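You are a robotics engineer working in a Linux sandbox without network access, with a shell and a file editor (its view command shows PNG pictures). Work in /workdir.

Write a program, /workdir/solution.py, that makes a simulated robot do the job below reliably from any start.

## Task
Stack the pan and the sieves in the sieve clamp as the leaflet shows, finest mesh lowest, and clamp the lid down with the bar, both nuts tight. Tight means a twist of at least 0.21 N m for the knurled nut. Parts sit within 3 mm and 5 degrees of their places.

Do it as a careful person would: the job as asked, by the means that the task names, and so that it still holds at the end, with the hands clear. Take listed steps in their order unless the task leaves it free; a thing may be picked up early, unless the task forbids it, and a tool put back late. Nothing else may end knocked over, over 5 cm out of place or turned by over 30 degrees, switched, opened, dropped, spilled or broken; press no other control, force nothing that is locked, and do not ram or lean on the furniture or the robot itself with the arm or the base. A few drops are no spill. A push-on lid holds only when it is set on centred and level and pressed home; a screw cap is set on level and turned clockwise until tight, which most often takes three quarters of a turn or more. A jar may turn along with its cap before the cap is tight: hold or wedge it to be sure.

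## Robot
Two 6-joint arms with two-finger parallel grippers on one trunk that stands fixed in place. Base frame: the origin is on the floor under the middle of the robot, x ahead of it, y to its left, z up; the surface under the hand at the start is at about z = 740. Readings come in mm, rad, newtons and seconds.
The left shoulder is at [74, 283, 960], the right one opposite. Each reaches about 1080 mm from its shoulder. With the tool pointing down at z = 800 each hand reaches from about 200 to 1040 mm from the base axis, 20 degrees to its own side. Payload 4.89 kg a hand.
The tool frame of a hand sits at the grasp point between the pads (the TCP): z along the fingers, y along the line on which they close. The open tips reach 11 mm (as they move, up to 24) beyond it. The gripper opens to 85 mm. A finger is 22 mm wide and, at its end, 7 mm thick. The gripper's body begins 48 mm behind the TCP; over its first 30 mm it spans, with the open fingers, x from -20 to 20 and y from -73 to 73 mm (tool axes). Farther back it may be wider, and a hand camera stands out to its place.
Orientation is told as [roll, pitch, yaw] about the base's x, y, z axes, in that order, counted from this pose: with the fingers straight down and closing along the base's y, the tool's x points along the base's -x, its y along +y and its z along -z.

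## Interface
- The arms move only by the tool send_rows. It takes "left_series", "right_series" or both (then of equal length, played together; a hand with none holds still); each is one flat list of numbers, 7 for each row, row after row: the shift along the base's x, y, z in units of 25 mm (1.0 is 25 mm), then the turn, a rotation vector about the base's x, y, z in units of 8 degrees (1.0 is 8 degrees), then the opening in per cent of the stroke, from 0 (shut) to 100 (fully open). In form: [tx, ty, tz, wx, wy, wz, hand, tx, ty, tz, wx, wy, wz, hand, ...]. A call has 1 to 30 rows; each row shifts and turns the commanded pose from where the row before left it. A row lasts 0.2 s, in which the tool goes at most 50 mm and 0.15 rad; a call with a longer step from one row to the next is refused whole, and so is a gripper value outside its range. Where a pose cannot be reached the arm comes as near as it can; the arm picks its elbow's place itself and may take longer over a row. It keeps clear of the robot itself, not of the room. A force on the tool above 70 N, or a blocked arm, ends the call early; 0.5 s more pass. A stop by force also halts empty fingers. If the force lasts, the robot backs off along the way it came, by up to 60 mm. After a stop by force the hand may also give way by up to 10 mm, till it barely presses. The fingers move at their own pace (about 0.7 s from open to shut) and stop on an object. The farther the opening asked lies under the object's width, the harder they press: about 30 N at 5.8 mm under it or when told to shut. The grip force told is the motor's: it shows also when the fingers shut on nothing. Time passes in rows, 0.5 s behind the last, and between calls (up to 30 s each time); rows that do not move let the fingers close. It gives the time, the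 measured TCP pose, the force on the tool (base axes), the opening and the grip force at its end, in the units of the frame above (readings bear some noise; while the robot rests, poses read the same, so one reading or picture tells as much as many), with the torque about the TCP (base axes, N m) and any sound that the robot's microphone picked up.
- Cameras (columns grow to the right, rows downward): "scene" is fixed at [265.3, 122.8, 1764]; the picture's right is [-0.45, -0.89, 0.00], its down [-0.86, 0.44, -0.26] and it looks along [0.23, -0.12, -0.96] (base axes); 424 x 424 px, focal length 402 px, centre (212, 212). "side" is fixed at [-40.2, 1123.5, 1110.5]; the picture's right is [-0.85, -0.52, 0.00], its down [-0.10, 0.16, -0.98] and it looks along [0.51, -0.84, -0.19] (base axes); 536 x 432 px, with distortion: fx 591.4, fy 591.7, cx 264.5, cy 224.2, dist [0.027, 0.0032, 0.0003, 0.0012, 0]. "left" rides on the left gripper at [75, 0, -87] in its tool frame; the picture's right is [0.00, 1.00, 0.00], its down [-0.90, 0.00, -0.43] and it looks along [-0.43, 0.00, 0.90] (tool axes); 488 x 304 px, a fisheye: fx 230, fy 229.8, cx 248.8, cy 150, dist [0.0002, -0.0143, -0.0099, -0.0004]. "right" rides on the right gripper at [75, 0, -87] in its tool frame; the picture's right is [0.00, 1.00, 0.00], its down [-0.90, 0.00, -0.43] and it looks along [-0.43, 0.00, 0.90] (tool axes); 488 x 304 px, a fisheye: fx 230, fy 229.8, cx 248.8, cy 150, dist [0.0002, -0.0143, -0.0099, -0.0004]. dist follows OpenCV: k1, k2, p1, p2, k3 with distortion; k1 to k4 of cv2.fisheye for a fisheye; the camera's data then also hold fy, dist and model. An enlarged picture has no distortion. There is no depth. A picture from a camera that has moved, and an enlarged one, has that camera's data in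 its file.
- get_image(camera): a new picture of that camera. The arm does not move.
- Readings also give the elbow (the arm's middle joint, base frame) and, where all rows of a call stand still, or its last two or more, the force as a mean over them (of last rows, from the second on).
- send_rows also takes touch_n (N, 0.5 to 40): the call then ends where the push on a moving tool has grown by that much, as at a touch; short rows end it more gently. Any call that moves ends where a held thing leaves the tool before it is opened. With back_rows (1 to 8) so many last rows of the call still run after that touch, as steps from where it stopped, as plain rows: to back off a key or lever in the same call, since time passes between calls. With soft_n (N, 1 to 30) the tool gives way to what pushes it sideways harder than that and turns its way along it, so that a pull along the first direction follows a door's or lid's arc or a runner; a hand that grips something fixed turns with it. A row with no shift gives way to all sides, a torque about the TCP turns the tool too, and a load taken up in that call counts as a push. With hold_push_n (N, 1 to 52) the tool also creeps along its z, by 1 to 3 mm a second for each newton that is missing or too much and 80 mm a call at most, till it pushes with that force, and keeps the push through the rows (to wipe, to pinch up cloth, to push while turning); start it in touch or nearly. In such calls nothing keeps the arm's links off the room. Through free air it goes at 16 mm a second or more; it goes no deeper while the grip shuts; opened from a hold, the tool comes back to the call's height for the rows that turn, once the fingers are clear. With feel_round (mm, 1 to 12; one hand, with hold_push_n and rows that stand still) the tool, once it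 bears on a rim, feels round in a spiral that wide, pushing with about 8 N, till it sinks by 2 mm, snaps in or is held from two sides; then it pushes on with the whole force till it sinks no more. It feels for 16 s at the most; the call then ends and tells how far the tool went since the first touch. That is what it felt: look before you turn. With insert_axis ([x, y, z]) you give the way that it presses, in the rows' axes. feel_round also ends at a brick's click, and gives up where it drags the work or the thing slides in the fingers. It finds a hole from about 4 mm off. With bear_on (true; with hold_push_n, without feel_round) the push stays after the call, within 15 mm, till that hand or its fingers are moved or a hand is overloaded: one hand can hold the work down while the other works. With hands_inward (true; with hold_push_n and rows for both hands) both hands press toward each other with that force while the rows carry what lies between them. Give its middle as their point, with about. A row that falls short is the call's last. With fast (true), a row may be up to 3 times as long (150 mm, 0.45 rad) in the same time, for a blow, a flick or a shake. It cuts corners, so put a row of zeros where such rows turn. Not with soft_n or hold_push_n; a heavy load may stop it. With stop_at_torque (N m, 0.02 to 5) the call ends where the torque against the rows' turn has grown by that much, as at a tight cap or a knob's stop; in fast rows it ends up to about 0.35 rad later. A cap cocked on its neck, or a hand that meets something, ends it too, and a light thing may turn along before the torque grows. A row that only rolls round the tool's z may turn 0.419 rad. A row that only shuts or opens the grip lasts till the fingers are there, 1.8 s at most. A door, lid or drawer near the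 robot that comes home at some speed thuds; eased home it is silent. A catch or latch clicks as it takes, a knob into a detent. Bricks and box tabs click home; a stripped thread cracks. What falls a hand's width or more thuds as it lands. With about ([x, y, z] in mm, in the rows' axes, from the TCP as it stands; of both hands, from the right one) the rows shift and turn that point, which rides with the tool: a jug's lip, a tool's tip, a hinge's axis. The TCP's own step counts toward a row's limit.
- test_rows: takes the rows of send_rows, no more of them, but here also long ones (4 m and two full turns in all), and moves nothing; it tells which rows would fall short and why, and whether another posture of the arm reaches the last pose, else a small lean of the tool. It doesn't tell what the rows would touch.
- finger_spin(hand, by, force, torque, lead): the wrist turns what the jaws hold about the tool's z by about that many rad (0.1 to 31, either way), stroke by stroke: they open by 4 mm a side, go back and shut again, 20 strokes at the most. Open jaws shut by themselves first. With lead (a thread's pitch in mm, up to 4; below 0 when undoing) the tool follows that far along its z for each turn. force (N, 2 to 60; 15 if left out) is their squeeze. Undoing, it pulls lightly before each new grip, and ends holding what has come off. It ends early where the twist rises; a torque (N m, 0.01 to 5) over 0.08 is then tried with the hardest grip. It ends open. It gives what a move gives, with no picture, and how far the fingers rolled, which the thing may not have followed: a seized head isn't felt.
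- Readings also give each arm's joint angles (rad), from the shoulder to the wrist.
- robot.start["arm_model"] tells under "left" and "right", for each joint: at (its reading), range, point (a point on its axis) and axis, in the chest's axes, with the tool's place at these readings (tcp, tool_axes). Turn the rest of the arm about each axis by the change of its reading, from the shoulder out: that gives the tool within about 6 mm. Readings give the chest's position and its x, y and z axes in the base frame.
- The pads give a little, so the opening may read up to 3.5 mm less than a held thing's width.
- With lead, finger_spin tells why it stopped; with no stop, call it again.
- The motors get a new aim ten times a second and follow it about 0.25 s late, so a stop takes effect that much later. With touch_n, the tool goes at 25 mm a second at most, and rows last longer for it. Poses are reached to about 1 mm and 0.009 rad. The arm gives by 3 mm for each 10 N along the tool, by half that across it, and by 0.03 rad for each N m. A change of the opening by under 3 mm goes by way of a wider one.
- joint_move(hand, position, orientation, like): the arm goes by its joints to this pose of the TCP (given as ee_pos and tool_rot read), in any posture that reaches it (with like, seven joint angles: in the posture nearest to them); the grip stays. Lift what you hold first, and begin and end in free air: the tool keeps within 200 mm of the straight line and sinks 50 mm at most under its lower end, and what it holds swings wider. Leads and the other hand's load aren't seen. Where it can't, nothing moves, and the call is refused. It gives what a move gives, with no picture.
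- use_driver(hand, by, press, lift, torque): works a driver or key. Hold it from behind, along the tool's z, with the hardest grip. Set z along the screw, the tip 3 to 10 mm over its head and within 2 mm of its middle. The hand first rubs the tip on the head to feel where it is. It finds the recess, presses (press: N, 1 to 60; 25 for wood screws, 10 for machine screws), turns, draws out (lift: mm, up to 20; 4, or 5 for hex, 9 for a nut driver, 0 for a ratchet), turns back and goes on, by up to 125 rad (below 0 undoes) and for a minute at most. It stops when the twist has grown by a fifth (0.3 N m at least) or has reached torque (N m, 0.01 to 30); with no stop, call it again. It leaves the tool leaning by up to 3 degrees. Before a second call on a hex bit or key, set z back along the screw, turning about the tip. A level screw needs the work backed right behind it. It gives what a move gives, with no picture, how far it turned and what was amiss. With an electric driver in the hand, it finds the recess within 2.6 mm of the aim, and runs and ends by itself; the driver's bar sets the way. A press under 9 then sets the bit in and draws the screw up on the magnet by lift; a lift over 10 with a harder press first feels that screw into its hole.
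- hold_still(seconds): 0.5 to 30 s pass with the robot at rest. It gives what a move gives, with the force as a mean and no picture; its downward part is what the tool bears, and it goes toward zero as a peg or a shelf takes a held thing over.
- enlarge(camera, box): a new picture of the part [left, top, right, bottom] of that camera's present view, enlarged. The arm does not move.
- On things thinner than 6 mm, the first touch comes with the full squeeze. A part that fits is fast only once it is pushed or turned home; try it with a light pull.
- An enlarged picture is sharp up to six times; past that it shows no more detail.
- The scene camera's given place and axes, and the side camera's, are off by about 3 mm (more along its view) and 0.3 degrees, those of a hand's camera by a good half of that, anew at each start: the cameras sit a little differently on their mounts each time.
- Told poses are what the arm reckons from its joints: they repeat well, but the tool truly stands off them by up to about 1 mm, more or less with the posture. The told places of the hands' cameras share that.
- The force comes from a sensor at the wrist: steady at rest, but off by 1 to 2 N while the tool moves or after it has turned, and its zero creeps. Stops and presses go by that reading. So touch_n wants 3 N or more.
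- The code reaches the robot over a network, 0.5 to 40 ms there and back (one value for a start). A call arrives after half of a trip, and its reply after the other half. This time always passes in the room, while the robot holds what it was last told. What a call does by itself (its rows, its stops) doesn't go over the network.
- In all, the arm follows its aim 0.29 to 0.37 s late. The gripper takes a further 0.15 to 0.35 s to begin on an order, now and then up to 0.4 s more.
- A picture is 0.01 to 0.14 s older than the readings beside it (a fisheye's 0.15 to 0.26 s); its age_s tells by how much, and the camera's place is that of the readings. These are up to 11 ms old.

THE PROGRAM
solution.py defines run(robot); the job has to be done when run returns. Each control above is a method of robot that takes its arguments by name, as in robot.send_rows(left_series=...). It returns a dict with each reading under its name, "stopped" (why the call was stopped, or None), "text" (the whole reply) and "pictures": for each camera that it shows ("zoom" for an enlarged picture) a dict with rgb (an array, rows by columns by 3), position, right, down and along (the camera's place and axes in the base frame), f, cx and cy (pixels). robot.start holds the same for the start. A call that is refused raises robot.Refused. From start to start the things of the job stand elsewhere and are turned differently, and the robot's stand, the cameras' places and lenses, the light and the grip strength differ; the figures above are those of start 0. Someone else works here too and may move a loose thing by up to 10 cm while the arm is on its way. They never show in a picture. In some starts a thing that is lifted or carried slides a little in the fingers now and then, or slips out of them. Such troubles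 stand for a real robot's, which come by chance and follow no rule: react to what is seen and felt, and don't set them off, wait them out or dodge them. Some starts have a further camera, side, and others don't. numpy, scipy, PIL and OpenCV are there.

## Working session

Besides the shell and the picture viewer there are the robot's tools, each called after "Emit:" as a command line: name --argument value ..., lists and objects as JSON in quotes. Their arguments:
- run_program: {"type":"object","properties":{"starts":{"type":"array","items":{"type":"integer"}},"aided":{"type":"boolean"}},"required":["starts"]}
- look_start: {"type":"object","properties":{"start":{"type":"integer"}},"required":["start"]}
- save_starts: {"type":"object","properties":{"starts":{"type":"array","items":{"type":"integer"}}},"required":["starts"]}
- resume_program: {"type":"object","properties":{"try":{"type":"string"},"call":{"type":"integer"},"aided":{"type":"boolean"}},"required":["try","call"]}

Start 0 reads:
time_s: 0.0
left_ee_pos: [509.0, 330.8, 1036.0]
left_tool_rot: [0.0, 0.0, 0.0]
left_wrist_force: [0.0, 0.0, 0.0]
left_torque: [0.0, 0.0, 0.0]
left_width: 85.2
left_grasp_force: 0.0
left_joint angles: [-0.101, -0.094, 0.0, 1.936, 1.841, 1.571, -0.101]
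left_elbow: [21.0, 409.1, 1383.1]
right_ee_pos: [550.0, -107.6, 1092.3]
right_tool_rot: [0.002, -0.002, 0.0]
right_wrist_force: [0.0, 0.0, 0.0]
right_torque: [0.0, 0.0, 0.0]
right_width: 85.2
right_grasp_force: 0.1
right_joint angles: [0.333, 0.178, 0.0, 1.506, 1.684, 1.569, 0.335]
right_elbow: [129.0, -389.1, 1377.8]
chest position: [0.1, 0.1, 959.9]
chest axes: [[1.0, 0.0004, 0.0], [-0.0004, 1.0, 0.0], [0.0, 0.0, 1.0]]
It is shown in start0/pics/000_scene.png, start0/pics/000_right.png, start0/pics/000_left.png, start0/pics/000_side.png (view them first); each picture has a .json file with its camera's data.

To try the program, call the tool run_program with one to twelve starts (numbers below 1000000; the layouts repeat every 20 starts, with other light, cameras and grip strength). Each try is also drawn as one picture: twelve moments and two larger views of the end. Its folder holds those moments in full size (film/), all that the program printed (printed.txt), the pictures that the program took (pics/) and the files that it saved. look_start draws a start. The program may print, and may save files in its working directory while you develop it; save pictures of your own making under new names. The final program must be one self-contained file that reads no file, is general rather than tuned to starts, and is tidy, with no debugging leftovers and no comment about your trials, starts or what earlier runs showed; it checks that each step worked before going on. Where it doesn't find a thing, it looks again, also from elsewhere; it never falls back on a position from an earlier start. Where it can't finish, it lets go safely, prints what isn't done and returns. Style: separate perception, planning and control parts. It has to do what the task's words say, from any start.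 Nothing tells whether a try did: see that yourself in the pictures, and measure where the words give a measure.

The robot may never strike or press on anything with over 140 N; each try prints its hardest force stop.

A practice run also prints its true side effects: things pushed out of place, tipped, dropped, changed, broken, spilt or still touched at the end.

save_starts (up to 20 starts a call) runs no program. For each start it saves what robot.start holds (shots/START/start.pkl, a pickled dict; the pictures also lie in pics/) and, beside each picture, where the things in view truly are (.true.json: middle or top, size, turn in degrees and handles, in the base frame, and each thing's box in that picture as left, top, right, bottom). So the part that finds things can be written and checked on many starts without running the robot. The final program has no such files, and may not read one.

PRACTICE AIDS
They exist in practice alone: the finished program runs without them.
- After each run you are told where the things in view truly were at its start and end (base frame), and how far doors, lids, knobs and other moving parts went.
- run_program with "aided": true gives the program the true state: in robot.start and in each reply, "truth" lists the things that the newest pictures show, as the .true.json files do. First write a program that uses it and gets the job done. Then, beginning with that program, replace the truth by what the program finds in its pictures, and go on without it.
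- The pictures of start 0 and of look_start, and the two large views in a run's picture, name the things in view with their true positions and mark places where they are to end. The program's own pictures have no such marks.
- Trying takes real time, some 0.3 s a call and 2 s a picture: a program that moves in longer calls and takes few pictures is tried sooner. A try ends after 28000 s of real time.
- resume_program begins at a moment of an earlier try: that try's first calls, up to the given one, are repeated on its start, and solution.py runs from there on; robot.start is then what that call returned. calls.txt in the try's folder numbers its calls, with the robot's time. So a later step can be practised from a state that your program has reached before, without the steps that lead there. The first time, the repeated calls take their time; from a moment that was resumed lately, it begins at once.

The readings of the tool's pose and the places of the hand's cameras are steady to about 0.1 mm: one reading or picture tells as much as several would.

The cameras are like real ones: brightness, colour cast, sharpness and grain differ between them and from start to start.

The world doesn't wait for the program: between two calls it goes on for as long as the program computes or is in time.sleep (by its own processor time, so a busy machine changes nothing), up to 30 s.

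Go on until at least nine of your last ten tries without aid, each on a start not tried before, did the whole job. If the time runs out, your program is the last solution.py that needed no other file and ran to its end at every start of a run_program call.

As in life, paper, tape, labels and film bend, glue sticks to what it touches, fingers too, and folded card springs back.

```bash
cd /workdir; ls -laR . | head -50; cat start0/pics/*.json; nproc; free -g; python3 -c "import cv2, scipy, numpy; print(cv2.__version__, scipy.__version__, numpy.__version__)"; python3 --version; pip list 2>/dev/null
```

```text
.:
total 16
drwxr-xr-x  4 agent agent 4096 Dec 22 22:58 .
drwxr-xr-x 22 root  root  4096 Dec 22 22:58 ..
drwxr-xr-x  2 agent agent 4096 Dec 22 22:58 pics
drwxr-xr-x  3 agent agent 4096 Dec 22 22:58 start0

./pics:
total 8
drwxr-xr-x 2 agent agent 4096 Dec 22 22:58 .
drwxr-xr-x 4 agent agent 4096 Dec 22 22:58 ..

./start0:
total 12
drwxr-xr-x 3 agent agent 4096 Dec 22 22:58 .
drwxr-xr-x 4 agent agent 4096 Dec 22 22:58 ..
drwxr-xr-x 2 agent agent 4096 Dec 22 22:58 pics

./start0/pics:
total 1096
drwxr-xr-x 2 agent agent   4096 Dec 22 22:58 .
drwxr-xr-x 3 agent agent   4096 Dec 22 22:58 ..
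-rw-r--r-- 1 agent agent    269 Jan  1  1970 000_left.json
-rw-r--r-- 1 agent agent 218157 Jan  1  1970 000_left.png
-rw-r--r-- 1 agent agent    272 Jan  1  1970 000_right.json
-rw-r--r-- 1 agent agent 254633 Jan  1  1970 000_right.png
-rw-r--r-- 1 agent agent    196 Jan  1  1970 000_scene.json
-rw-r--r-- 1 agent agent 269363 Jan  1  1970 000_scene.png
-rw-r--r-- 1 agent agent    274 Jan  1  1970 000_side.json
-rw-r--r-- 1 agent agent 347770 Jan  1  1970 000_side.png
{"position": [434.1, 330.9, 1123.5], "right": [-0.0005, 1.0, -0.0], "down": [0.9024, 0.0004, 0.4308], "along": [0.4308, 0.0002, -0.9024], "f": 230.0, "cx": 248.8, "cy": 150.0, "fy": 229.8, "dist": [0.0002, -0.0143, -0.0099, -0.0004], "model": "fisheye", "age_s": 0.208}{"position": [475.2, -108.6, 1179.7], "right": [0.0006, 1.0, 0.0016], "down": [0.9016, -0.0013, 0.4326], "along": [0.4326, 0.0012, -0.9016], "f": 230.0, "cx": 248.8, "cy": 150.0, "fy": 229.8, "dist": [0.0002, -0.0143, -0.0099, -0.0004], "model": "fisheye", "age_s": 0.186}{"position": [265.3, 122.8, 1764.0], "right": [-0.4542, -0.8909, 0.0], "down": [-0.8597, 0.4384, -0.2621], "along": [0.2335, -0.1191, -0.965], "f": 402.0, "cx": 212.0, "cy": 212.0, "age_s": 0.133}{"position": [-40.2, 1123.5, 1110.5], "right": [-0.8533, -0.5214, 0.0], "down": [-0.0967, 0.1583, -0.9826], "along": [0.5123, -0.8385, -0.1855], "f": 591.4, "cx": 264.5, "cy": 224.2, "fy": 591.7, "dist": [0.027, 0.0032, 0.0003, 0.0012, 0], "model": "radial", "age_s": 0.123}2
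               total        used        free      shared  buff/cache   available
Mem:               3           0           3           0           0           3
Swap:              0           0           0
4.12.0 1.16.1 2.3.5
Python 3.13.15
```

View /workdir/start0/pics/000_scene.png

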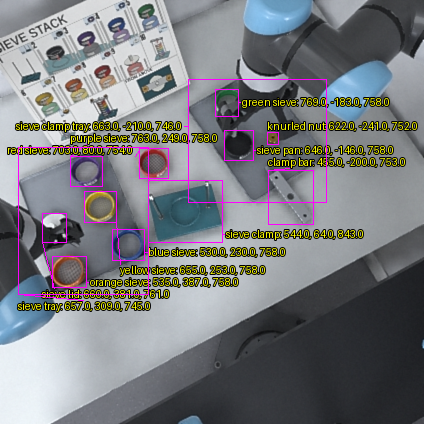

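View /workdir/start0/pics/000_right.png

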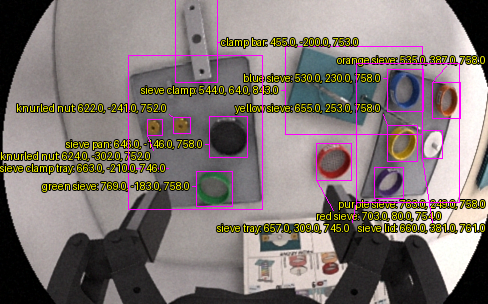

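View /workdir/start0/pics/000_left.png

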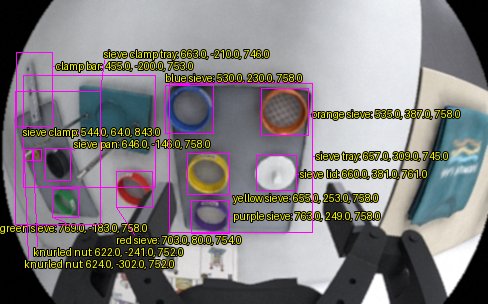

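View /workdir/start0/pics/000_side.png

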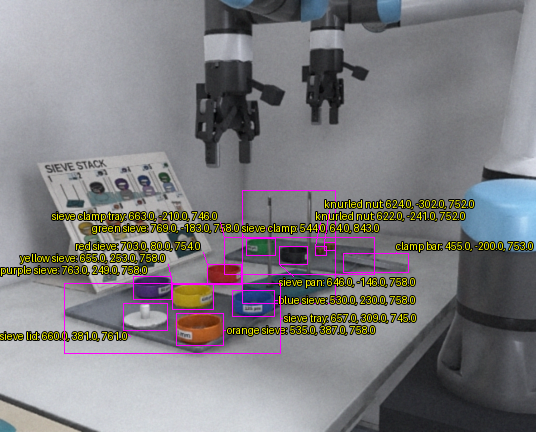

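Emit:
save_starts --starts '[0,1,2,3,4,5,6,7,8,9,10,11,12,13,14,15,16,17,18,19]'

```text
shots/0: start.pkl, pics/000_scene.true.json, pics/000_right.true.json, pics/000_left.true.json, pics/000_side.true.json
shots/1: start.pkl, pics/000_scene.true.json, pics/000_right.true.json, pics/000_left.true.json, pics/000_side.true.json
shots/2: start.pkl, pics/000_scene.true.json, pics/000_right.true.json, pics/000_left.true.json, pics/000_side.true.json
shots/3: start.pkl, pics/000_scene.true.json, pics/000_right.true.json, pics/000_left.true.json, pics/000_side.true.json
shots/4: start.pkl, pics/000_scene.true.json, pics/000_right.true.json, pics/000_left.true.json, pics/000_side.true.json
shots/5: start.pkl, pics/000_scene.true.json, pics/000_right.true.json, pics/000_left.true.json, pics/000_side.true.json
shots/6: start.pkl, pics/000_scene.true.json, pics/000_right.true.json, pics/000_left.true.json, pics/000_side.true.json
shots/7: start.pkl, pics/000_scene.true.json, pics/000_right.true.json, pics/000_left.true.json, pics/000_side.true.json
shots/8: start.pkl, pics/000_scene.true.json, pics/000_right.true.json, pics/000_left.true.json, pics/000_side.true.json
shots/9: start.pkl, pics/000_scene.true.json, pics/000_right.true.json, pics/000_left.true.json, pics/000_side.true.json
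shots/10: start.pkl, pics/000_scene.true.json, pics/000_right.true.json, pics/000_left.true.json, pics/000_side.true.json
shots/11: start.pkl, pics/000_scene.true.json, pics/000_right.true.json, pics/000_left.true.json, pics/000_side.true.json
shots/12: start.pkl, pics/000_scene.true.json, pics/000_right.true.json, pics/000_left.true.json, pics/000_side.true.json
shots/13: start.pkl, pics/000_scene.true.json, pics/000_right.true.json, pics/000_left.true.json, pics/000_side.true.json
shots/14: start.pkl, pics/000_scene.true.json, pics/000_right.true.json, pics/000_left.true.json, pics/000_side.true.json
shots/15: start.pkl, pics/000_scene.true.json, pics/000_right.true.json, pics/000_left.true.json, pics/000_side.true.json
shots/16: start.pkl, pics/000_scene.true.json, pics/000_right.true.json, pics/000_left.true.json, pics/000_side.true.json
shots/17: start.pkl, pics/000_scene.true.json, pics/000_right.true.json, pics/000_left.true.json, pics/000_side.true.json
shots/18: start.pkl, pics/000_scene.true.json, pics/000_right.true.json, pics/000_left.true.json, pics/000_side.true.json
shots/19: start.pkl, pics/000_scene.true.json, pics/000_right.true.json, pics/000_left.true.json, pics/000_side.true.json
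```

```bash
cd /workdir; ls shots/0/pics; cat shots/0/pics/000_scene.true.json; echo; python3 -c "
import pickle
d=pickle.load(open('shots/0/start.pkl','rb'))
for k,v in d.items():
    if k=='pictures':
        for c,p in v.items(): print(c,{a:(b if a!='rgb' else b.shape) for a,b in p.items()})
    else: print(k,':',v)
"
```

```text
000_left.json
000_left.png
000_left.true.json
000_right.json
000_right.png
000_right.true.json
000_scene.json
000_scene.png
000_scene.true.json
000_side.json
000_side.png
000_side.true.json
{"time_s": 0.0, "things": [{"name": "sieve clamp", "centre": [544.0, 64.0, 843.0], "size": [170.0, 116.0, 206.0], "yaw": 77.0, "tilt": 0, "foot_top_z": [740.0, 946.0], "box": [148, 180, 222, 242]}, {"name": "sieve pan", "centre": [646.0, -146.0, 758.0], "size": [76.0, 76.0, 28.0], "yaw": 95.0, "tilt": 0, "foot_top_z": [744.0, 772.0], "box": [224, 130, 253, 160]}, {"name": "purple sieve", "centre": [763.0, 249.0, 758.0], "size": [76.0, 76.0, 28.0], "yaw": -92.0, "tilt": 0, "foot_top_z": [744.0, 772.0], "box": [70, 156, 102, 186]}, {"name": "blue sieve", "centre": [530.0, 230.0, 758.0], "size": [76.0, 76.0, 28.0], "yaw": -149.0, "tilt": 1, "foot_top_z": [744.0, 773.0], "box": [112, 229, 144, 260]}, {"name": "green sieve", "centre": [769.0, -183.0, 758.0], "size": [76.0, 76.0, 28.0], "yaw": -9.0, "tilt": 0, "foot_top_z": [744.0, 772.0], "box": [215, 89, 238, 116]}, {"name": "yellow sieve", "centre": [655.0, 253.0, 758.0], "size": [76.0, 76.0, 28.0], "yaw": -92.0, "tilt": 0, "foot_top_z": [744.0, 772.0], "box": [84, 191, 116, 222]}, {"name": "orange sieve", "centre": [535.0, 387.0, 758.0], "size": [76.0, 76.0, 28.0], "yaw": -6.0, "tilt": 1, "foot_top_z": [744.0, 773.0], "box": [52, 256, 86, 287]}, {"name": "red sieve", "centre": [703.0, 80.0, 754.0], "size":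 [76.0, 76.0, 28.0], "yaw": 107.0, "tilt": 0, "foot_top_z": [740.0, 768.0], "box": [139, 148, 168, 178]}, {"name": "sieve lid", "centre": [660.0, 381.0, 761.0], "size": [76.0, 76.0, 34.0], "yaw": 111.0, "tilt": 0, "foot_top_z": [744.0, 778.0], "box": [42, 213, 66, 242]}, {"name": "clamp bar", "centre": [455.0, -200.0, 753.0], "size": [152.0, 30.0, 12.0], "yaw": -171.0, "tilt": 5, "foot_top_z": [740.0, 766.0], "box": [268, 170, 313, 224]}, {"name": "knurled nut", "centre": [622.0, -241.0, 752.0], "size": [30.0, 30.0, 17.0], "yaw": -103.0, "tilt": 0, "foot_top_z": [744.0, 761.0], "box": [267, 132, 278, 144]}, {"name": "knurled nut", "centre": [624.0, -302.0, 752.0], "size": [30.0, 30.0, 17.0], "yaw": -47.0, "tilt": 0, "foot_top_z": [744.0, 761.0]}, {"name": "sieve tray", "centre": [657.0, 309.0, 745.0], "size": [245.0, 330.0, 11.0], "yaw": -92.0, "tilt": 0, "foot_top_z": [740.0, 751.0], "box": [18, 147, 148, 294]}, {"name": "sieve clamp tray", "centre": [663.0, -210.0, 746.0], "size": [245.0, 330.0, 13.0], "yaw": -84.0, "tilt": 0, "foot_top_z": [740.0, 753.0], "box": [188, 79, 326, 202]}]}
stopped : None
text : time_s: 0.0
left_ee_pos: [509.0, 330.8, 1036.0]
left_tool_rot: [0.0, 0.0, 0.0]
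left_wrist_force: [0.0, 0.0, 0.0]
left_torque: [0.0, 0.0, 0.0]
left_width: 85.2
left_grasp_force: 0.0
left_joint angles: [-0.101, -0.094, 0.0, 1.936, 1.841, 1.571, -0.101]
left_elbow: [21.0, 409.1, 1383.1]
right_ee_pos: [550.0, -107.6, 1092.3]
right_tool_rot: [0.002, -0.002, 0.0]
right_wrist_force: [0.0, 0.0, 0.0]
right_torque: [0.0, 0.0, 0.0]
right_width: 85.2
right_grasp_force: 0.1
right_joint angles: [0.333, 0.178, 0.0, 1.506, 1.684, 1.569, 0.335]
right_elbow: [129.0, -389.1, 1377.8]
chest position: [0.1, 0.1, 959.9]
chest axes: [[1.0, 0.0004, 0.0], [-0.0004, 1.0, 0.0], [0.0, 0.0, 1.0]]
time_s : 0.0
left_ee_pos : [509.0, 330.8, 1036.0]
left_tool_rot : [0.0, 0.0, 0.0]
left_wrist_force : [0.0, 0.0, 0.0]
left_torque : [0.0, 0.0, 0.0]
left_width : 85.2
left_grasp_force : 0.0
left_joint angles : [-0.101, -0.094, 0.0, 1.936, 1.841, 1.571, -0.101]
left_elbow : [21.0, 409.1, 1383.1]
right_ee_pos : [550.0, -107.6, 1092.3]
right_tool_rot : [0.002, -0.002, 0.0]
right_wrist_force : [0.0, 0.0, 0.0]
right_torque : [0.0, 0.0, 0.0]
right_width : 85.2
right_grasp_force : 0.1
right_joint angles : [0.333, 0.178, 0.0, 1.506, 1.684, 1.569, 0.335]
right_elbow : [129.0, -389.1, 1377.8]
chest position : [0.1, 0.1, 959.9]
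chest axes : [[1.0, 0.0004, 0.0], [-0.0004, 1.0, 0.0], [0.0, 0.0, 1.0]]
scene {'position': array([ 265.3,  122.8, 1764. ]), 'right': array([-0.4542, -0.8909,  0.    ]), 'down': array([-0.8597,  0.4384, -0.2621]), 'along': array([ 0.2335, -0.1191, -0.965 ]), 'f': 402.0, 'cx': 212.0, 'cy': 212.0, 'age_s': 0.133, 'rgb': (424, 424, 3)}
right {'position': array([ 475.2, -108.6, 1179.7]), 'right': array([6.0e-04, 1.0e+00, 1.6e-03]), 'down': array([ 0.9016, -0.0013,  0.4326]), 'along': array([ 0.4326,  0.0012, -0.9016]), 'f': 230.0, 'cx': 248.8, 'cy': 150.0, 'fy': 229.8, 'dist': array([ 0.0002, -0.0143, -0.0099, -0.0004]), 'model': 'fisheye', 'age_s': 0.186, 'rgb': (304, 488, 3)}
left {'position': array([ 434.1,  330.9, 1123.5]), 'right': array([-5.e-04,  1.e+00, -0.e+00]), 'down': array([9.024e-01, 4.000e-04, 4.308e-01]), 'along': array([ 4.308e-01,  2.000e-04, -9.024e-01]), 'f': 230.0, 'cx': 248.8, 'cy': 150.0, 'fy': 229.8, 'dist': array([ 0.0002, -0.0143, -0.0099, -0.0004]), 'model': 'fisheye', 'age_s': 0.208, 'rgb': (304, 488, 3)}
side {'position': array([ -40.2, 1123.5, 1110.5]), 'right': array([-0.8533, -0.5214,  0.    ]), 'down': array([-0.0967,  0.1583, -0.9826]), 'along': array([ 0.5123, -0.8385, -0.1855]), 'f': 591.4, 'cx': 264.5, 'cy': 224.2, 'fy': 591.7, 'dist': array([0.027 , 0.0032, 0.0003, 0.0012, 0.    ]), 'model': 'radial', 'age_s': 0.123, 'rgb': (432, 536, 3)}
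arm_model : {'left': {'at': [-0.10105, -0.0939, 0.0, 1.93574, 1.8415, 1.5708, -0.10088], 'range': [[-2.96706, 2.96706], [-1.65806, 1.95477], [0.0, 0.0], [0.03491, 2.86234], [-1.15192, 4.76475], [-2.96706, 2.96706], [-3.05433, 3.05433]], 'point': [[60.0, 420.0, 0.0], [73.9, 282.7, 0.0], [73.9, 282.7, 0.0], [21.1, 409.0, 423.1], [396.9, 447.1, 318.2], [409.7, 320.8, 318.2], [509.1, 330.8, 218.1]], 'axis': [[0.0, 0.0, -1.0], [-0.1009, 0.9949, 0.0], [0.0, 0.0, 0.0], [-0.1009, 0.9949, 0.0], [0.1009, -0.9949, 0.0], [0.9949, 0.1009, -0.0003], [0.0003, 0.0001, 1.0]], 'slides': [False, False, False, False, False, False, False], 'tcp': [509.1, 330.8, 76.1], 'tool_axes': [[-1.0, -0.0002, 0.0003], [-0.0002, 1.0, -0.0001], [-0.0003, -0.0001, -1.0]]}, 'right': {'at': [0.33406, 0.17785, 0.0, 1.50535, 1.68477, 1.56975, 0.33441], 'range': [[-2.96706, 2.96706], [-1.65806, 1.95477], [0.0, 0.0], [0.03491, 2.86234], [-1.15192, 4.76475], [-2.96706, 2.96706], [-3.05433, 3.05433]], 'point': [[60.0, -420.0, 0.0], [14.8, -289.6, 0.0], [14.8, -289.6, 0.0], [128.8, -388.7, 418.3], [496.8, -261.0, 374.3], [455.1, -141.1, 374.3], [549.7, -108.1, 274.5]], 'axis': [[0.0, 0.0, 1.0], [-0.3278, 0.9447, 0.0], [0.0, 0.0, 0.0], [-0.3278, 0.9447, 0.0], [0.3278, -0.9447, 0.0], [-0.9447, -0.3278, -0.0015], [0.0011, 0.0014, -1.0]], 'slides': [False, False, False, False, False, False, False], 'tcp': [549.9, -107.9, 132.4], 'tool_axes': [[-1.0, 0.0005, -0.0011], [0.0005, 1.0, 0.0014], [0.0011, 0.0014, -1.0]]}}
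```

```bash
cd /workdir; mkdir -p v; python3 -c "
import cv2,numpy as np
for g in range(2):
    ims=[]
    for s in range(g*10,g*10+10):
        im=cv2.imread(f'shots/{s}/pics/000_scene.png'); 
        print(s,im.shape)
        im=cv2.resize(im,(424,424))
        cv2.putText(im,str(s),(5,415),0,0.8,(0,0,255),2); ims.append(im)
    ims+= [np.zeros_like(ims[0])]*2
    cv2.imwrite(f'v/sc{g}.png',np.vstack([np.hstack(ims[i*4:i*4+4]) for i in range(3)]))
"
```

```text
0 (424, 424, 3)
1 (424, 424, 3)
2 (424, 424, 3)
3 (424, 424, 3)
4 (424, 424, 3)
5 (424, 424, 3)
6 (424, 424, 3)
7 (424, 424, 3)
8 (424, 424, 3)
9 (424, 424, 3)
10 (424, 424, 3)
11 (424, 424, 3)
12 (424, 424, 3)
13 (424, 424, 3)
14 (424, 424, 3)
15 (424, 424, 3)
16 (424, 424, 3)
17 (424, 424, 3)
18 (424, 424, 3)
19 (424, 424, 3)
```

View /workdir/v/sc0.png

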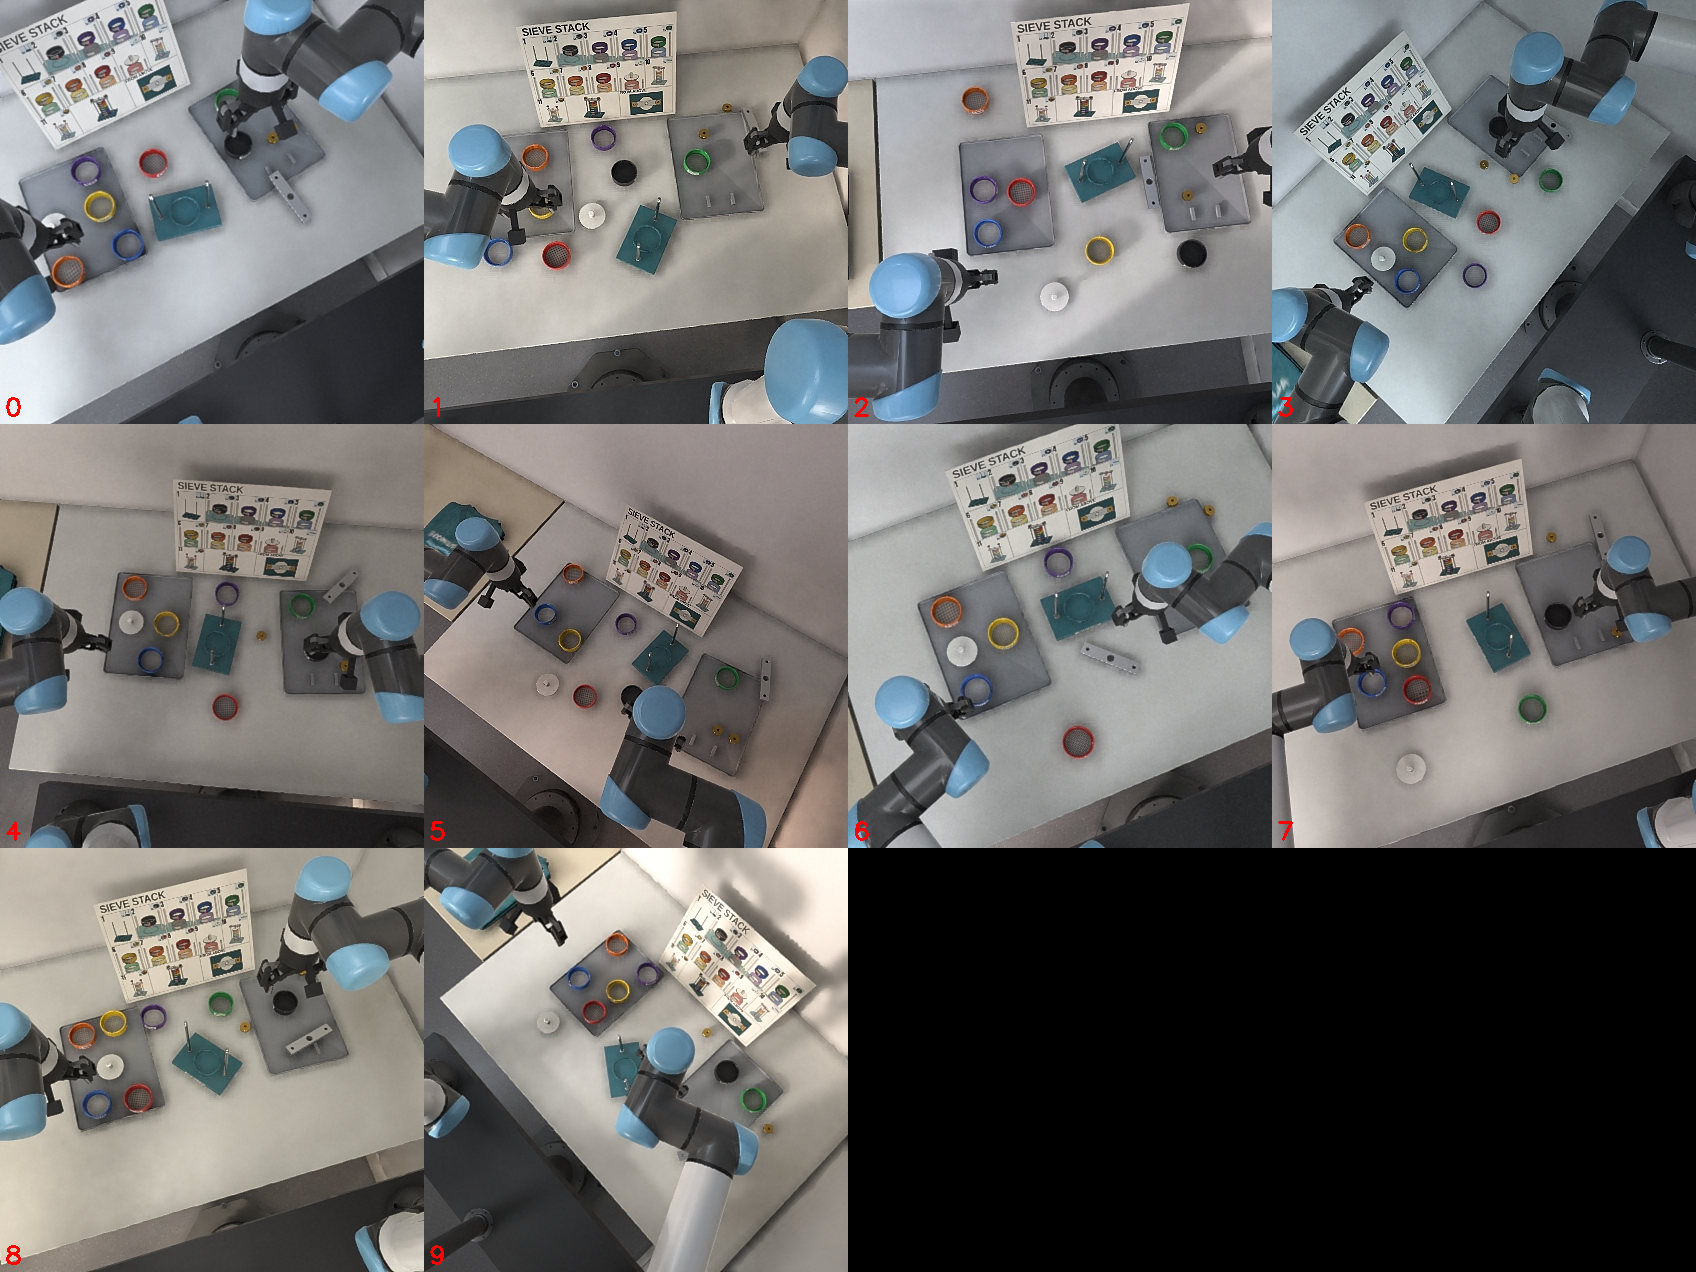

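View /workdir/v/sc1.png

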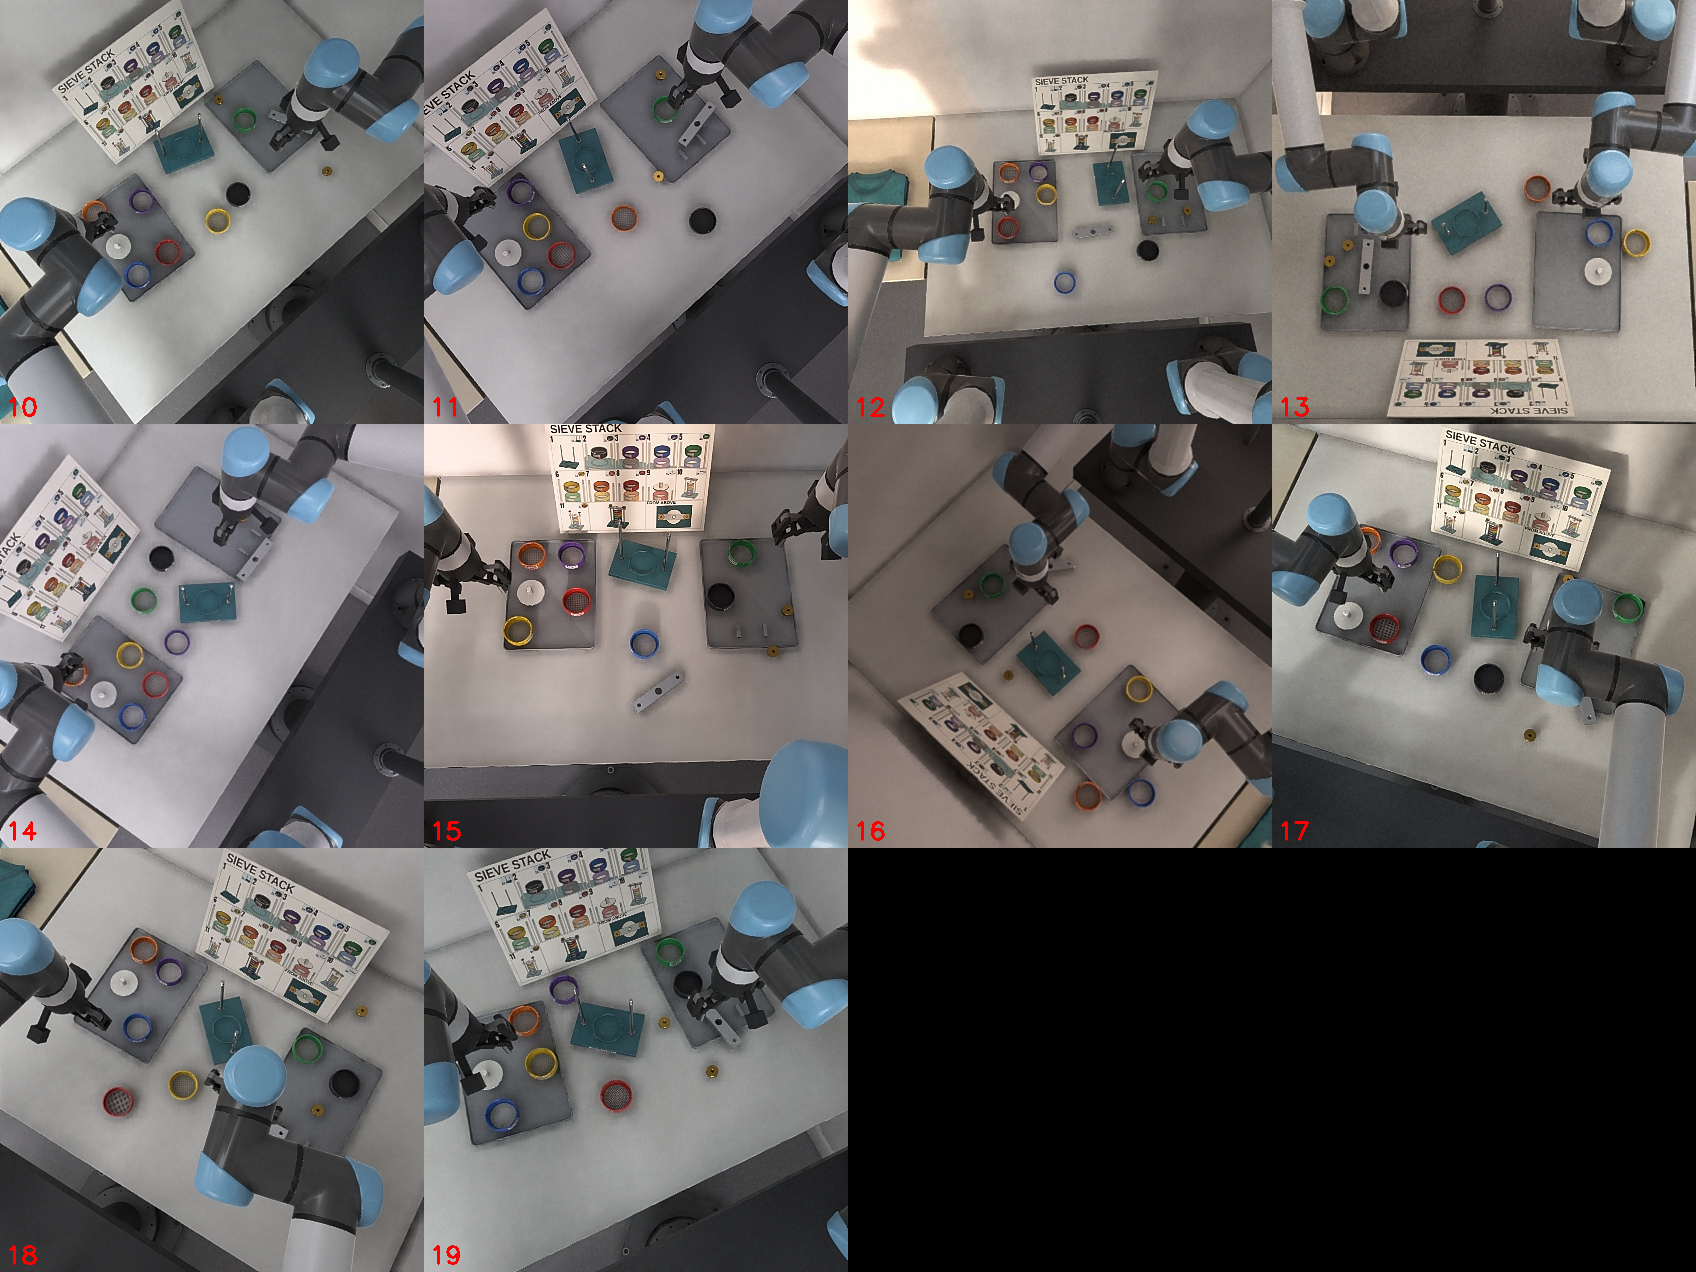

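```bash
cd /workdir; cat > truth.py <<'E'
import json,glob,pickle
def truth(s):
    out={}
    for f in sorted(glob.glob(f'shots/{s}/pics/*.true.json')):
        for t in json.load(open(f))['things']:
            n=t['name']
            if n=='knurled nut':
                n='nut1' if ('nut1' not in out or out['nut1']['centre']==t['centre']) else 'nut2'
            out.setdefault(n,t)
    return out
if __name__=='__main__':
  for s in range(20):
    T=truth(s); d=pickle.load(open(f'shots/{s}/start.pkl','rb'))
    print(s,' | '.join(f"{n.replace('sieve','').replace('clamp','c').strip()[:6]} {int(t['centre'][0])},{int(t['centre'][1])},{int(t['centre'][2])}"+(f" y{t['yaw']:.0f}" if 'clamp' in n or 'tray' in n else '')+(f" T{t['tilt']}" if t['tilt'] else '') for n,t in T.items()))
    print('    L',d['left_ee_pos'],d['left_tool_rot'],'R',d['right_ee_pos'],d['right_tool_rot'],'chest',d['chest position'],d['chest axes'][0],list(d['pictures']))
E
python3 truth.py
```

```text
0 c 544,64,843 y77 | pan 646,-146,758 | purple 763,249,758 | blue 530,230,758 T1 | green 769,-183,758 | yellow 655,253,758 | orange 535,387,758 T1 | red 703,80,754 | lid 660,381,761 | c bar 455,-200,753 y-171 T5 | nut1 622,-241,752 | nut2 624,-302,752 | tray 657,309,745 y-92 | c tray 663,-210,746 y-84
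    L [509.0, 330.8, 1036.0] [0.0, 0.0, 0.0] R [550.0, -107.6, 1092.3] [0.002, -0.002, 0.0] chest [0.1, 0.1, 959.9] [1.0, 0.0004, 0.0] ['scene', 'right', 'left', 'side']
1 c 536,-152,843 y-30 | pan 741,-110,754 | purple 862,-60,754 | blue 545,264,756 T4 | green 749,-328,758 | yellow 669,135,758 | orange 819,147,758 | red 517,104,754 | lid 624,-4,757 | c bar 838,-521,753 y10 T14 | nut1 841,-365,752 | nut2 921,-453,751 T17 | c tray 745,-380,746 y-90 | tray 745,170,745 y-90
    L [551.8, 97.5, 1082.4] [0.0, 0.0, 0.0] R [663.2, -454.3, 1000.6] [0.0, -0.002, 0.002] chest [0.0, -0.0, 960.0] [1.0, 0.0004, 0.0] ['scene', 'right', 'left', 'side']
2 c 775,-101,843 y109 | pan 518,-319,754 | purple 760,229,758 | blue 637,226,758 | green 853,-324,758 | yellow 555,-70,754 | orange 1030,231,754 | red 741,124,758 | lid 447,65,757 | c bar 732,-237,746 y2 | nut1 679,-336,752 | nut2 870,-407,752 | c tray 745,-380,746 y-90 | tray 745,170,745 y-90
    L [510.3, 231.7, 1057.2] [0.0, 0.002, 0.0] R [675.7, -367.3, 1002.3] [-0.003, 0.0, 0.002] chest [-0.1, -0.0, 960.0] [1.0, 0.0004, 0.0] ['scene', 'right', 'left', 'side']
3 c 704,49,843 y-164 | pan 697,-255,758 | purple 438,180,754 | blue 587,326,758 | green 448,-217,754 | yellow 655,217,758 | orange 803,326,758 | red 514,24,754 | lid 695,326,761 | c bar 561,-380,755 y-1 T4 | nut1 544,-146,750 T16 | nut2 653,-120,748 | tray 695,270,745 y-90 | c tray 695,-280,746 y-90
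    L [595.5, 413.0, 1024.7] [0.0, 0.0, 0.002] R [548.0, -118.2, 1096.4] [0.002, -0.002, 0.0] chest [0.0, 0.0, 960.1] [1.0, 0.0004, 0.0] ['scene', 'right', 'left', 'side']
4 c 598,104,843 y170 | pan 604,-198,758 | purple 760,86,754 | blue 530,300,758 | green 738,-149,758 | yellow 645,264,758 | orange 753,376,758 | red 408,66,754 | lid 645,376,761 | c bar 817,-275,755 y-42 T9 | nut1 561,-286,752 | nut2 635,-30,748 | c tray 635,-214,746 y-85 | tray 645,320,745 y-90
    L [507.5, 407.6, 1028.9] [0.0, 0.0, 0.0] R [538.8, -154.2, 1051.5] [0.0, 0.0, 0.0] chest [-0.0, -0.0, 960.0] [1.0, 0.0, 0.0] ['scene', 'right', 'left', 'side']
5 c 781,-70,843 y-9 | pan 614,-67,754 | purple 816,97,754 | blue 686,356,758 | green 841,-295,758 | yellow 656,222,758 T1 | orange 873,375,758 T1 | red 529,63,754 | lid 492,194,757 | c bar 912,-404,756 y-160 T8 | nut1 678,-352,752 | nut2 683,-408,752 | tray 746,306,745 y-90 | c tray 731,-324,746 y-83
    L [638.7, 335.3, 1004.3] [0.0, 0.0, 0.0] R [531.2, -179.7, 1096.2] [0.0, 0.0, 0.0] chest [0.1, -0.1, 960.2] [1.0, 0.0, 0.0] ['scene', 'right', 'left', 'side']
6 c 690,62,843 y-90 | pan 695,-174,758 | purple 823,65,754 | blue 587,376,758 | green 696,-274,758 | yellow 696,265,758 | orange 803,378,758 | red 378,194,754 | lid 695,377,761 | c bar 540,39,746 y-134 | nut1 811,-363,750 T17 | nut2 871,-284,751 T16 | c tray 695,-230,746 y-90 | tray 696,321,745 y-90 | stack  975,45,873
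    L [496.0, 441.9, 1054.1] [0.0, 0.0, 0.002] R [559.9, -23.3, 996.0] [0.0, 0.0, 0.0] chest [0.2, 0.0, 960.1] [1.0, 0.0, 0.0] ['scene', 'right', 'left', 'side']
7 c 662,-91,843 y-171 | pan 665,-269,758 | purple 806,149,758 | blue 645,275,758 | green 440,-111,754 | yellow 695,164,758 | orange 775,303,758 T1 | red 587,164,758 | lid 394,239,757 | c bar 867,-482,746 y173 | nut1 571,-411,752 | nut2 908,-342,748 | c tray 695,-330,746 y-90 | tray 695,220,745 y-90
    L [596.5, 284.5, 1018.0] [0.0, 0.0, 0.002] R [581.1, -315.2, 991.3] [-0.002, -0.002, 0.002] chest [0.0, 0.0, 959.8] [1.0, 0.0004, 0.0] ['scene', 'right', 'left', 'side']
8 c 599,-47,843 y-141 | pan 721,-326,758 | purple 782,69,756 T4 | blue 561,276,758 | green 771,-138,754 | yellow 793,187,758 | orange 777,283,758 | red 546,164,758 T1 | lid 664,223,761 | c bar 587,-354,757 y-74 T11 | nut1 679,-187,748 | nut2 817,-418,752 | tray 671,224,745 y-88 | c tray 675,-335,746 y-91
    L [543.7, 277.7, 1001.8] [0.0, -0.002, 0.0] R [610.2, -237.7, 1075.6] [0.0, 0.0, 0.0] chest [-0.1, -0.0, 959.8] [1.0, 0.0, 0.0] ['scene', 'right', 'left', 'side']
9 c 532,52,843 y56 | pan 765,-180,758 | purple 813,242,758 | blue 630,391,758 | green 762,-300,758 | yellow 695,264,758 | orange 809,393,758 | red 587,264,758 | lid 452,347,757 | c bar 533,-292,757 y-24 T5 | nut1 734,-396,748 | nut2 816,-44,748 | tray 695,320,745 y-90 | c tray 695,-230,746 y-90
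    L [603.7, 396.6, 1075.9] [0.0, 0.0, 0.0] R [557.7, -59.4, 1041.5] [0.0, 0.0, 0.0] chest [0.0, 0.2, 959.9] [1.0, 0.0, 0.0] ['scene', 'right', 'left', 'side']
10 c 775,-6,843 y72 | pan 544,-36,754 | purple 725,205,758 T1 | blue 554,356,758 | green 717,-218,758 | yellow 522,67,754 | orange 787,339,758 T1 | red 547,244,758 | lid 662,349,761 | c bar 615,-332,750 y26 | nut1 417,-304,748 | nut2 828,-202,752 | tray 658,293,745 y-94 | c tray 695,-280,746 y-90
    L [634.2, 339.9, 1042.5] [0.0, -0.002, 0.0] R [533.3, -173.3, 1033.4] [0.0, -0.002, 0.0] chest [0.2, -0.0, 959.8] [1.0, 0.0, 0.0] ['scene', 'right', 'left', 'side']
11 c 703,-17,843 y-22 | pan 344,-153,754 | purple 754,186,758 T1 | blue 537,326,758 | green 662,-295,758 | yellow 645,214,758 | orange 498,11,754 | red 537,214,758 | lid 645,326,761 | c bar 566,-336,757 y-79 T13 | nut1 526,-147,750 T17 | nut2 754,-358,752 | tray 645,270,745 y-90 | c tray 645,-280,746 y-90 | stack  925,40,873
    L [695.0, 267.6, 1011.9] [0.0, 0.0, 0.0] R [580.3, -274.5, 1050.5] [0.0, 0.0, 0.0] chest [-0.0, -0.1, 960.0] [1.0, 0.0, 0.0] ['scene', 'right', 'left', 'side']
12 c 692,-166,843 y-177 | pan 423,-268,754 | purple 751,109,758 | blue 331,37,754 | green 642,-335,758 | yellow 657,82,758 T1 | orange 754,221,758 | red 540,230,758 | lid 646,224,761 | c bar 506,-80,746 y94 | nut1 536,-303,752 | nut2 561,-436,752 | c tray 645,-380,746 y-90 | tray 645,168,745 y-92 | stack  925,-105,873
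    L [512.1, 227.6, 1078.4] [0.0, 0.0, 0.0] R [580.3, -241.0, 1063.4] [0.0, 0.0, 0.0] chest [-0.1, -0.1, 960.0] [1.0, 0.0, 0.0] ['scene', 'right', 'left', 'side']
13 c 558,-55,843 y121 | pan 760,-254,758 | purple 767,35,754 | blue 585,320,758 | green 779,-415,758 T1 | yellow 613,422,756 T4 | orange 458,146,754 | red 776,-92,754 | lid 693,315,761 | c bar 684,-335,750 y178 | nut1 671,-437,752 | nut2 626,-388,752 | c tray 697,-333,746 y-90 | tray 690,259,745 y-93 | stack  978,-10,873
    L [554.6, 218.5, 1062.9] [0.0, 0.0, 0.0] R [615.4, -209.8, 996.7] [-0.002, 0.002, 0.002] chest [-0.2, -0.1, 960.0] [1.0, 0.0, 0.0] ['scene', 'right', 'left', 'side']
14 c 580,-98,843 y-143 | pan 772,-134,754 | purple 586,55,754 | blue 573,304,758 | green 742,4,754 | yellow 680,162,758 T1 | orange 788,297,758 | red 569,192,758 | lid 681,300,761 | c bar 531,-289,757 y-94 | nut1 638,-384,752 | nut2 645,-440,753 T3 | tray 679,244,745 y-92 | c tray 695,-330,746 y-90 | stack  976,36,873
    L [706.5, 278.8, 1004.6] [0.0, 0.0, 0.0] R [597.8, -244.2, 999.3] [0.0, 0.0, 0.0] chest [-0.0, -0.0, 960.1] [1.0, 0.0, 0.0] ['scene', 'right', 'left', 'side']
15 c 775,-137,843 y73 | pan 667,-347,758 | purple 803,64,758 | blue 538,-134,754 | green 799,-419,758 | yellow 581,201,758 | orange 803,176,758 | red 661,47,758 | lid 695,176,761 | c bar 412,-167,746 y125 | nut1 512,-475,750 T14 | nut2 625,-528,752 | tray 695,120,745 y-90 | c tray 689,-426,746 y-90
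    L [582.4, 204.7, 1039.8] [0.0, 0.002, 0.002] R [652.5, -446.8, 1080.6] [0.0, -0.002, 0.0] chest [-0.1, -0.0, 960.0] [1.0, 0.0004, 0.0] ['scene', 'right', 'left', 'side']
16 c 684,-178,843 y-95 | pan 785,-408,758 T1 | purple 772,48,758 | blue 781,273,754 | green 623,-474,758 | yellow 562,76,758 | orange 891,166,756 T4 | red 546,-146,754 | lid 690,173,761 | c bar 454,-386,753 y-38 T6 | nut1 794,-241,748 | nut2 695,-510,752 | tray 686,117,745 y-94 | c tray 658,-435,746 y-92 | stack  975,-142,873
    L [686.2, 177.0, 995.3] [0.0, 0.0, 0.001] R [594.2, -300.1, 1010.2] [0.0, 0.0, -0.002] chest [0.1, 0.1, 960.1] [1.0, 0.0004, 0.0] ['scene', 'right', 'left', 'side']
17 c 665,-80,843 y13 | pan 471,-122,754 | purple 735,199,758 | blue 479,21,754 | green 759,-411,758 | yellow 727,71,756 T4 | orange 740,308,758 | red 520,174,758 | lid 527,279,761 | c bar 505,-357,759 y28 T3 | nut1 792,-245,752 | nut2 367,-259,748 | tray 628,230,745 y-90 | c tray 642,-327,746 y-93
    L [531.3, 179.5, 1030.4] [0.0, 0.0, 0.0] R [497.4, -259.7, 1041.6] [-0.002, -0.002, 0.0] chest [-0.1, -0.1, 960.0] [1.0, 0.0, 0.0] ['scene', 'right', 'left', 'side']
18 c 721,-39,843 y45 | pan 748,-379,758 | purple 785,181,758 | blue 603,171,758 | green 782,-251,758 T1 | yellow 532,-17,754 | orange 803,276,758 | red 408,107,754 | lid 695,276,761 | c bar 551,-234,758 y91 T1 | nut1 653,-350,752 | nut2 956,-331,748 | tray 695,220,745 y-90 | c tray 673,-333,746 y-91
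    L [527.1, 190.6, 1045.1] [0.0, 0.0, 0.0] R [534.9, -165.8, 1048.9] [-0.002, 0.002, 0.002] chest [-0.1, 0.1, 959.9] [1.0, 0.0, 0.0] ['scene', 'right', 'left', 'side']
19 c 669,-33,843 y-127 | pan 695,-274,758 | purple 818,28,754 | blue 567,284,758 | green 803,-274,758 | yellow 649,154,758 | orange 775,154,758 | red 498,19,754 | lid 681,287,761 | c bar 566,-296,759 y12 T2 | nut1 458,-223,748 | nut2 625,-172,748 | tray 673,232,745 y-98 | c tray 695,-330,746 y-90
    L [580.6, 218.8, 1071.1] [-0.004, -0.003, 0.0] R [515.6, -220.8, 1015.9] [0.0, -0.002, -0.002] chest [-0.0, 0.0, 960.1] [1.0, 0.0, 0.0] ['scene', 'right', 'left', 'side']
```

```bash
cd /workdir; cat > solution.py <<'E'
import numpy as np, cv2
def run(robot):
    def sv(r,n):
        p=r['pictures']['zoom']
        print(n,{k:(v if k!='rgb' else v.shape) for k,v in p.items()})
        print(r['text'][:300])
    sv(robot.enlarge(camera='scene',box=[105,0,300,115]),'a')
    sv(robot.enlarge(camera='scene',box=[115,0,205,65]),'b')
    sv(robot.enlarge(camera='scene',box=[200,0,300,65]),'c')
    sv(robot.enlarge(camera='scene',box=[115,50,205,115]),'d')
    sv(robot.enlarge(camera='scene',box=[200,50,300,115]),'e')
    sv(robot.enlarge(camera='scene',box=[175,95,265,175]),'f')
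    sv(robot.enlarge(camera='scene',box=[190,230,280,300]),'g')
    sv(robot.enlarge(camera='left',box=[150,50,350,250]),'h')
E
```

```text
(no output)
```

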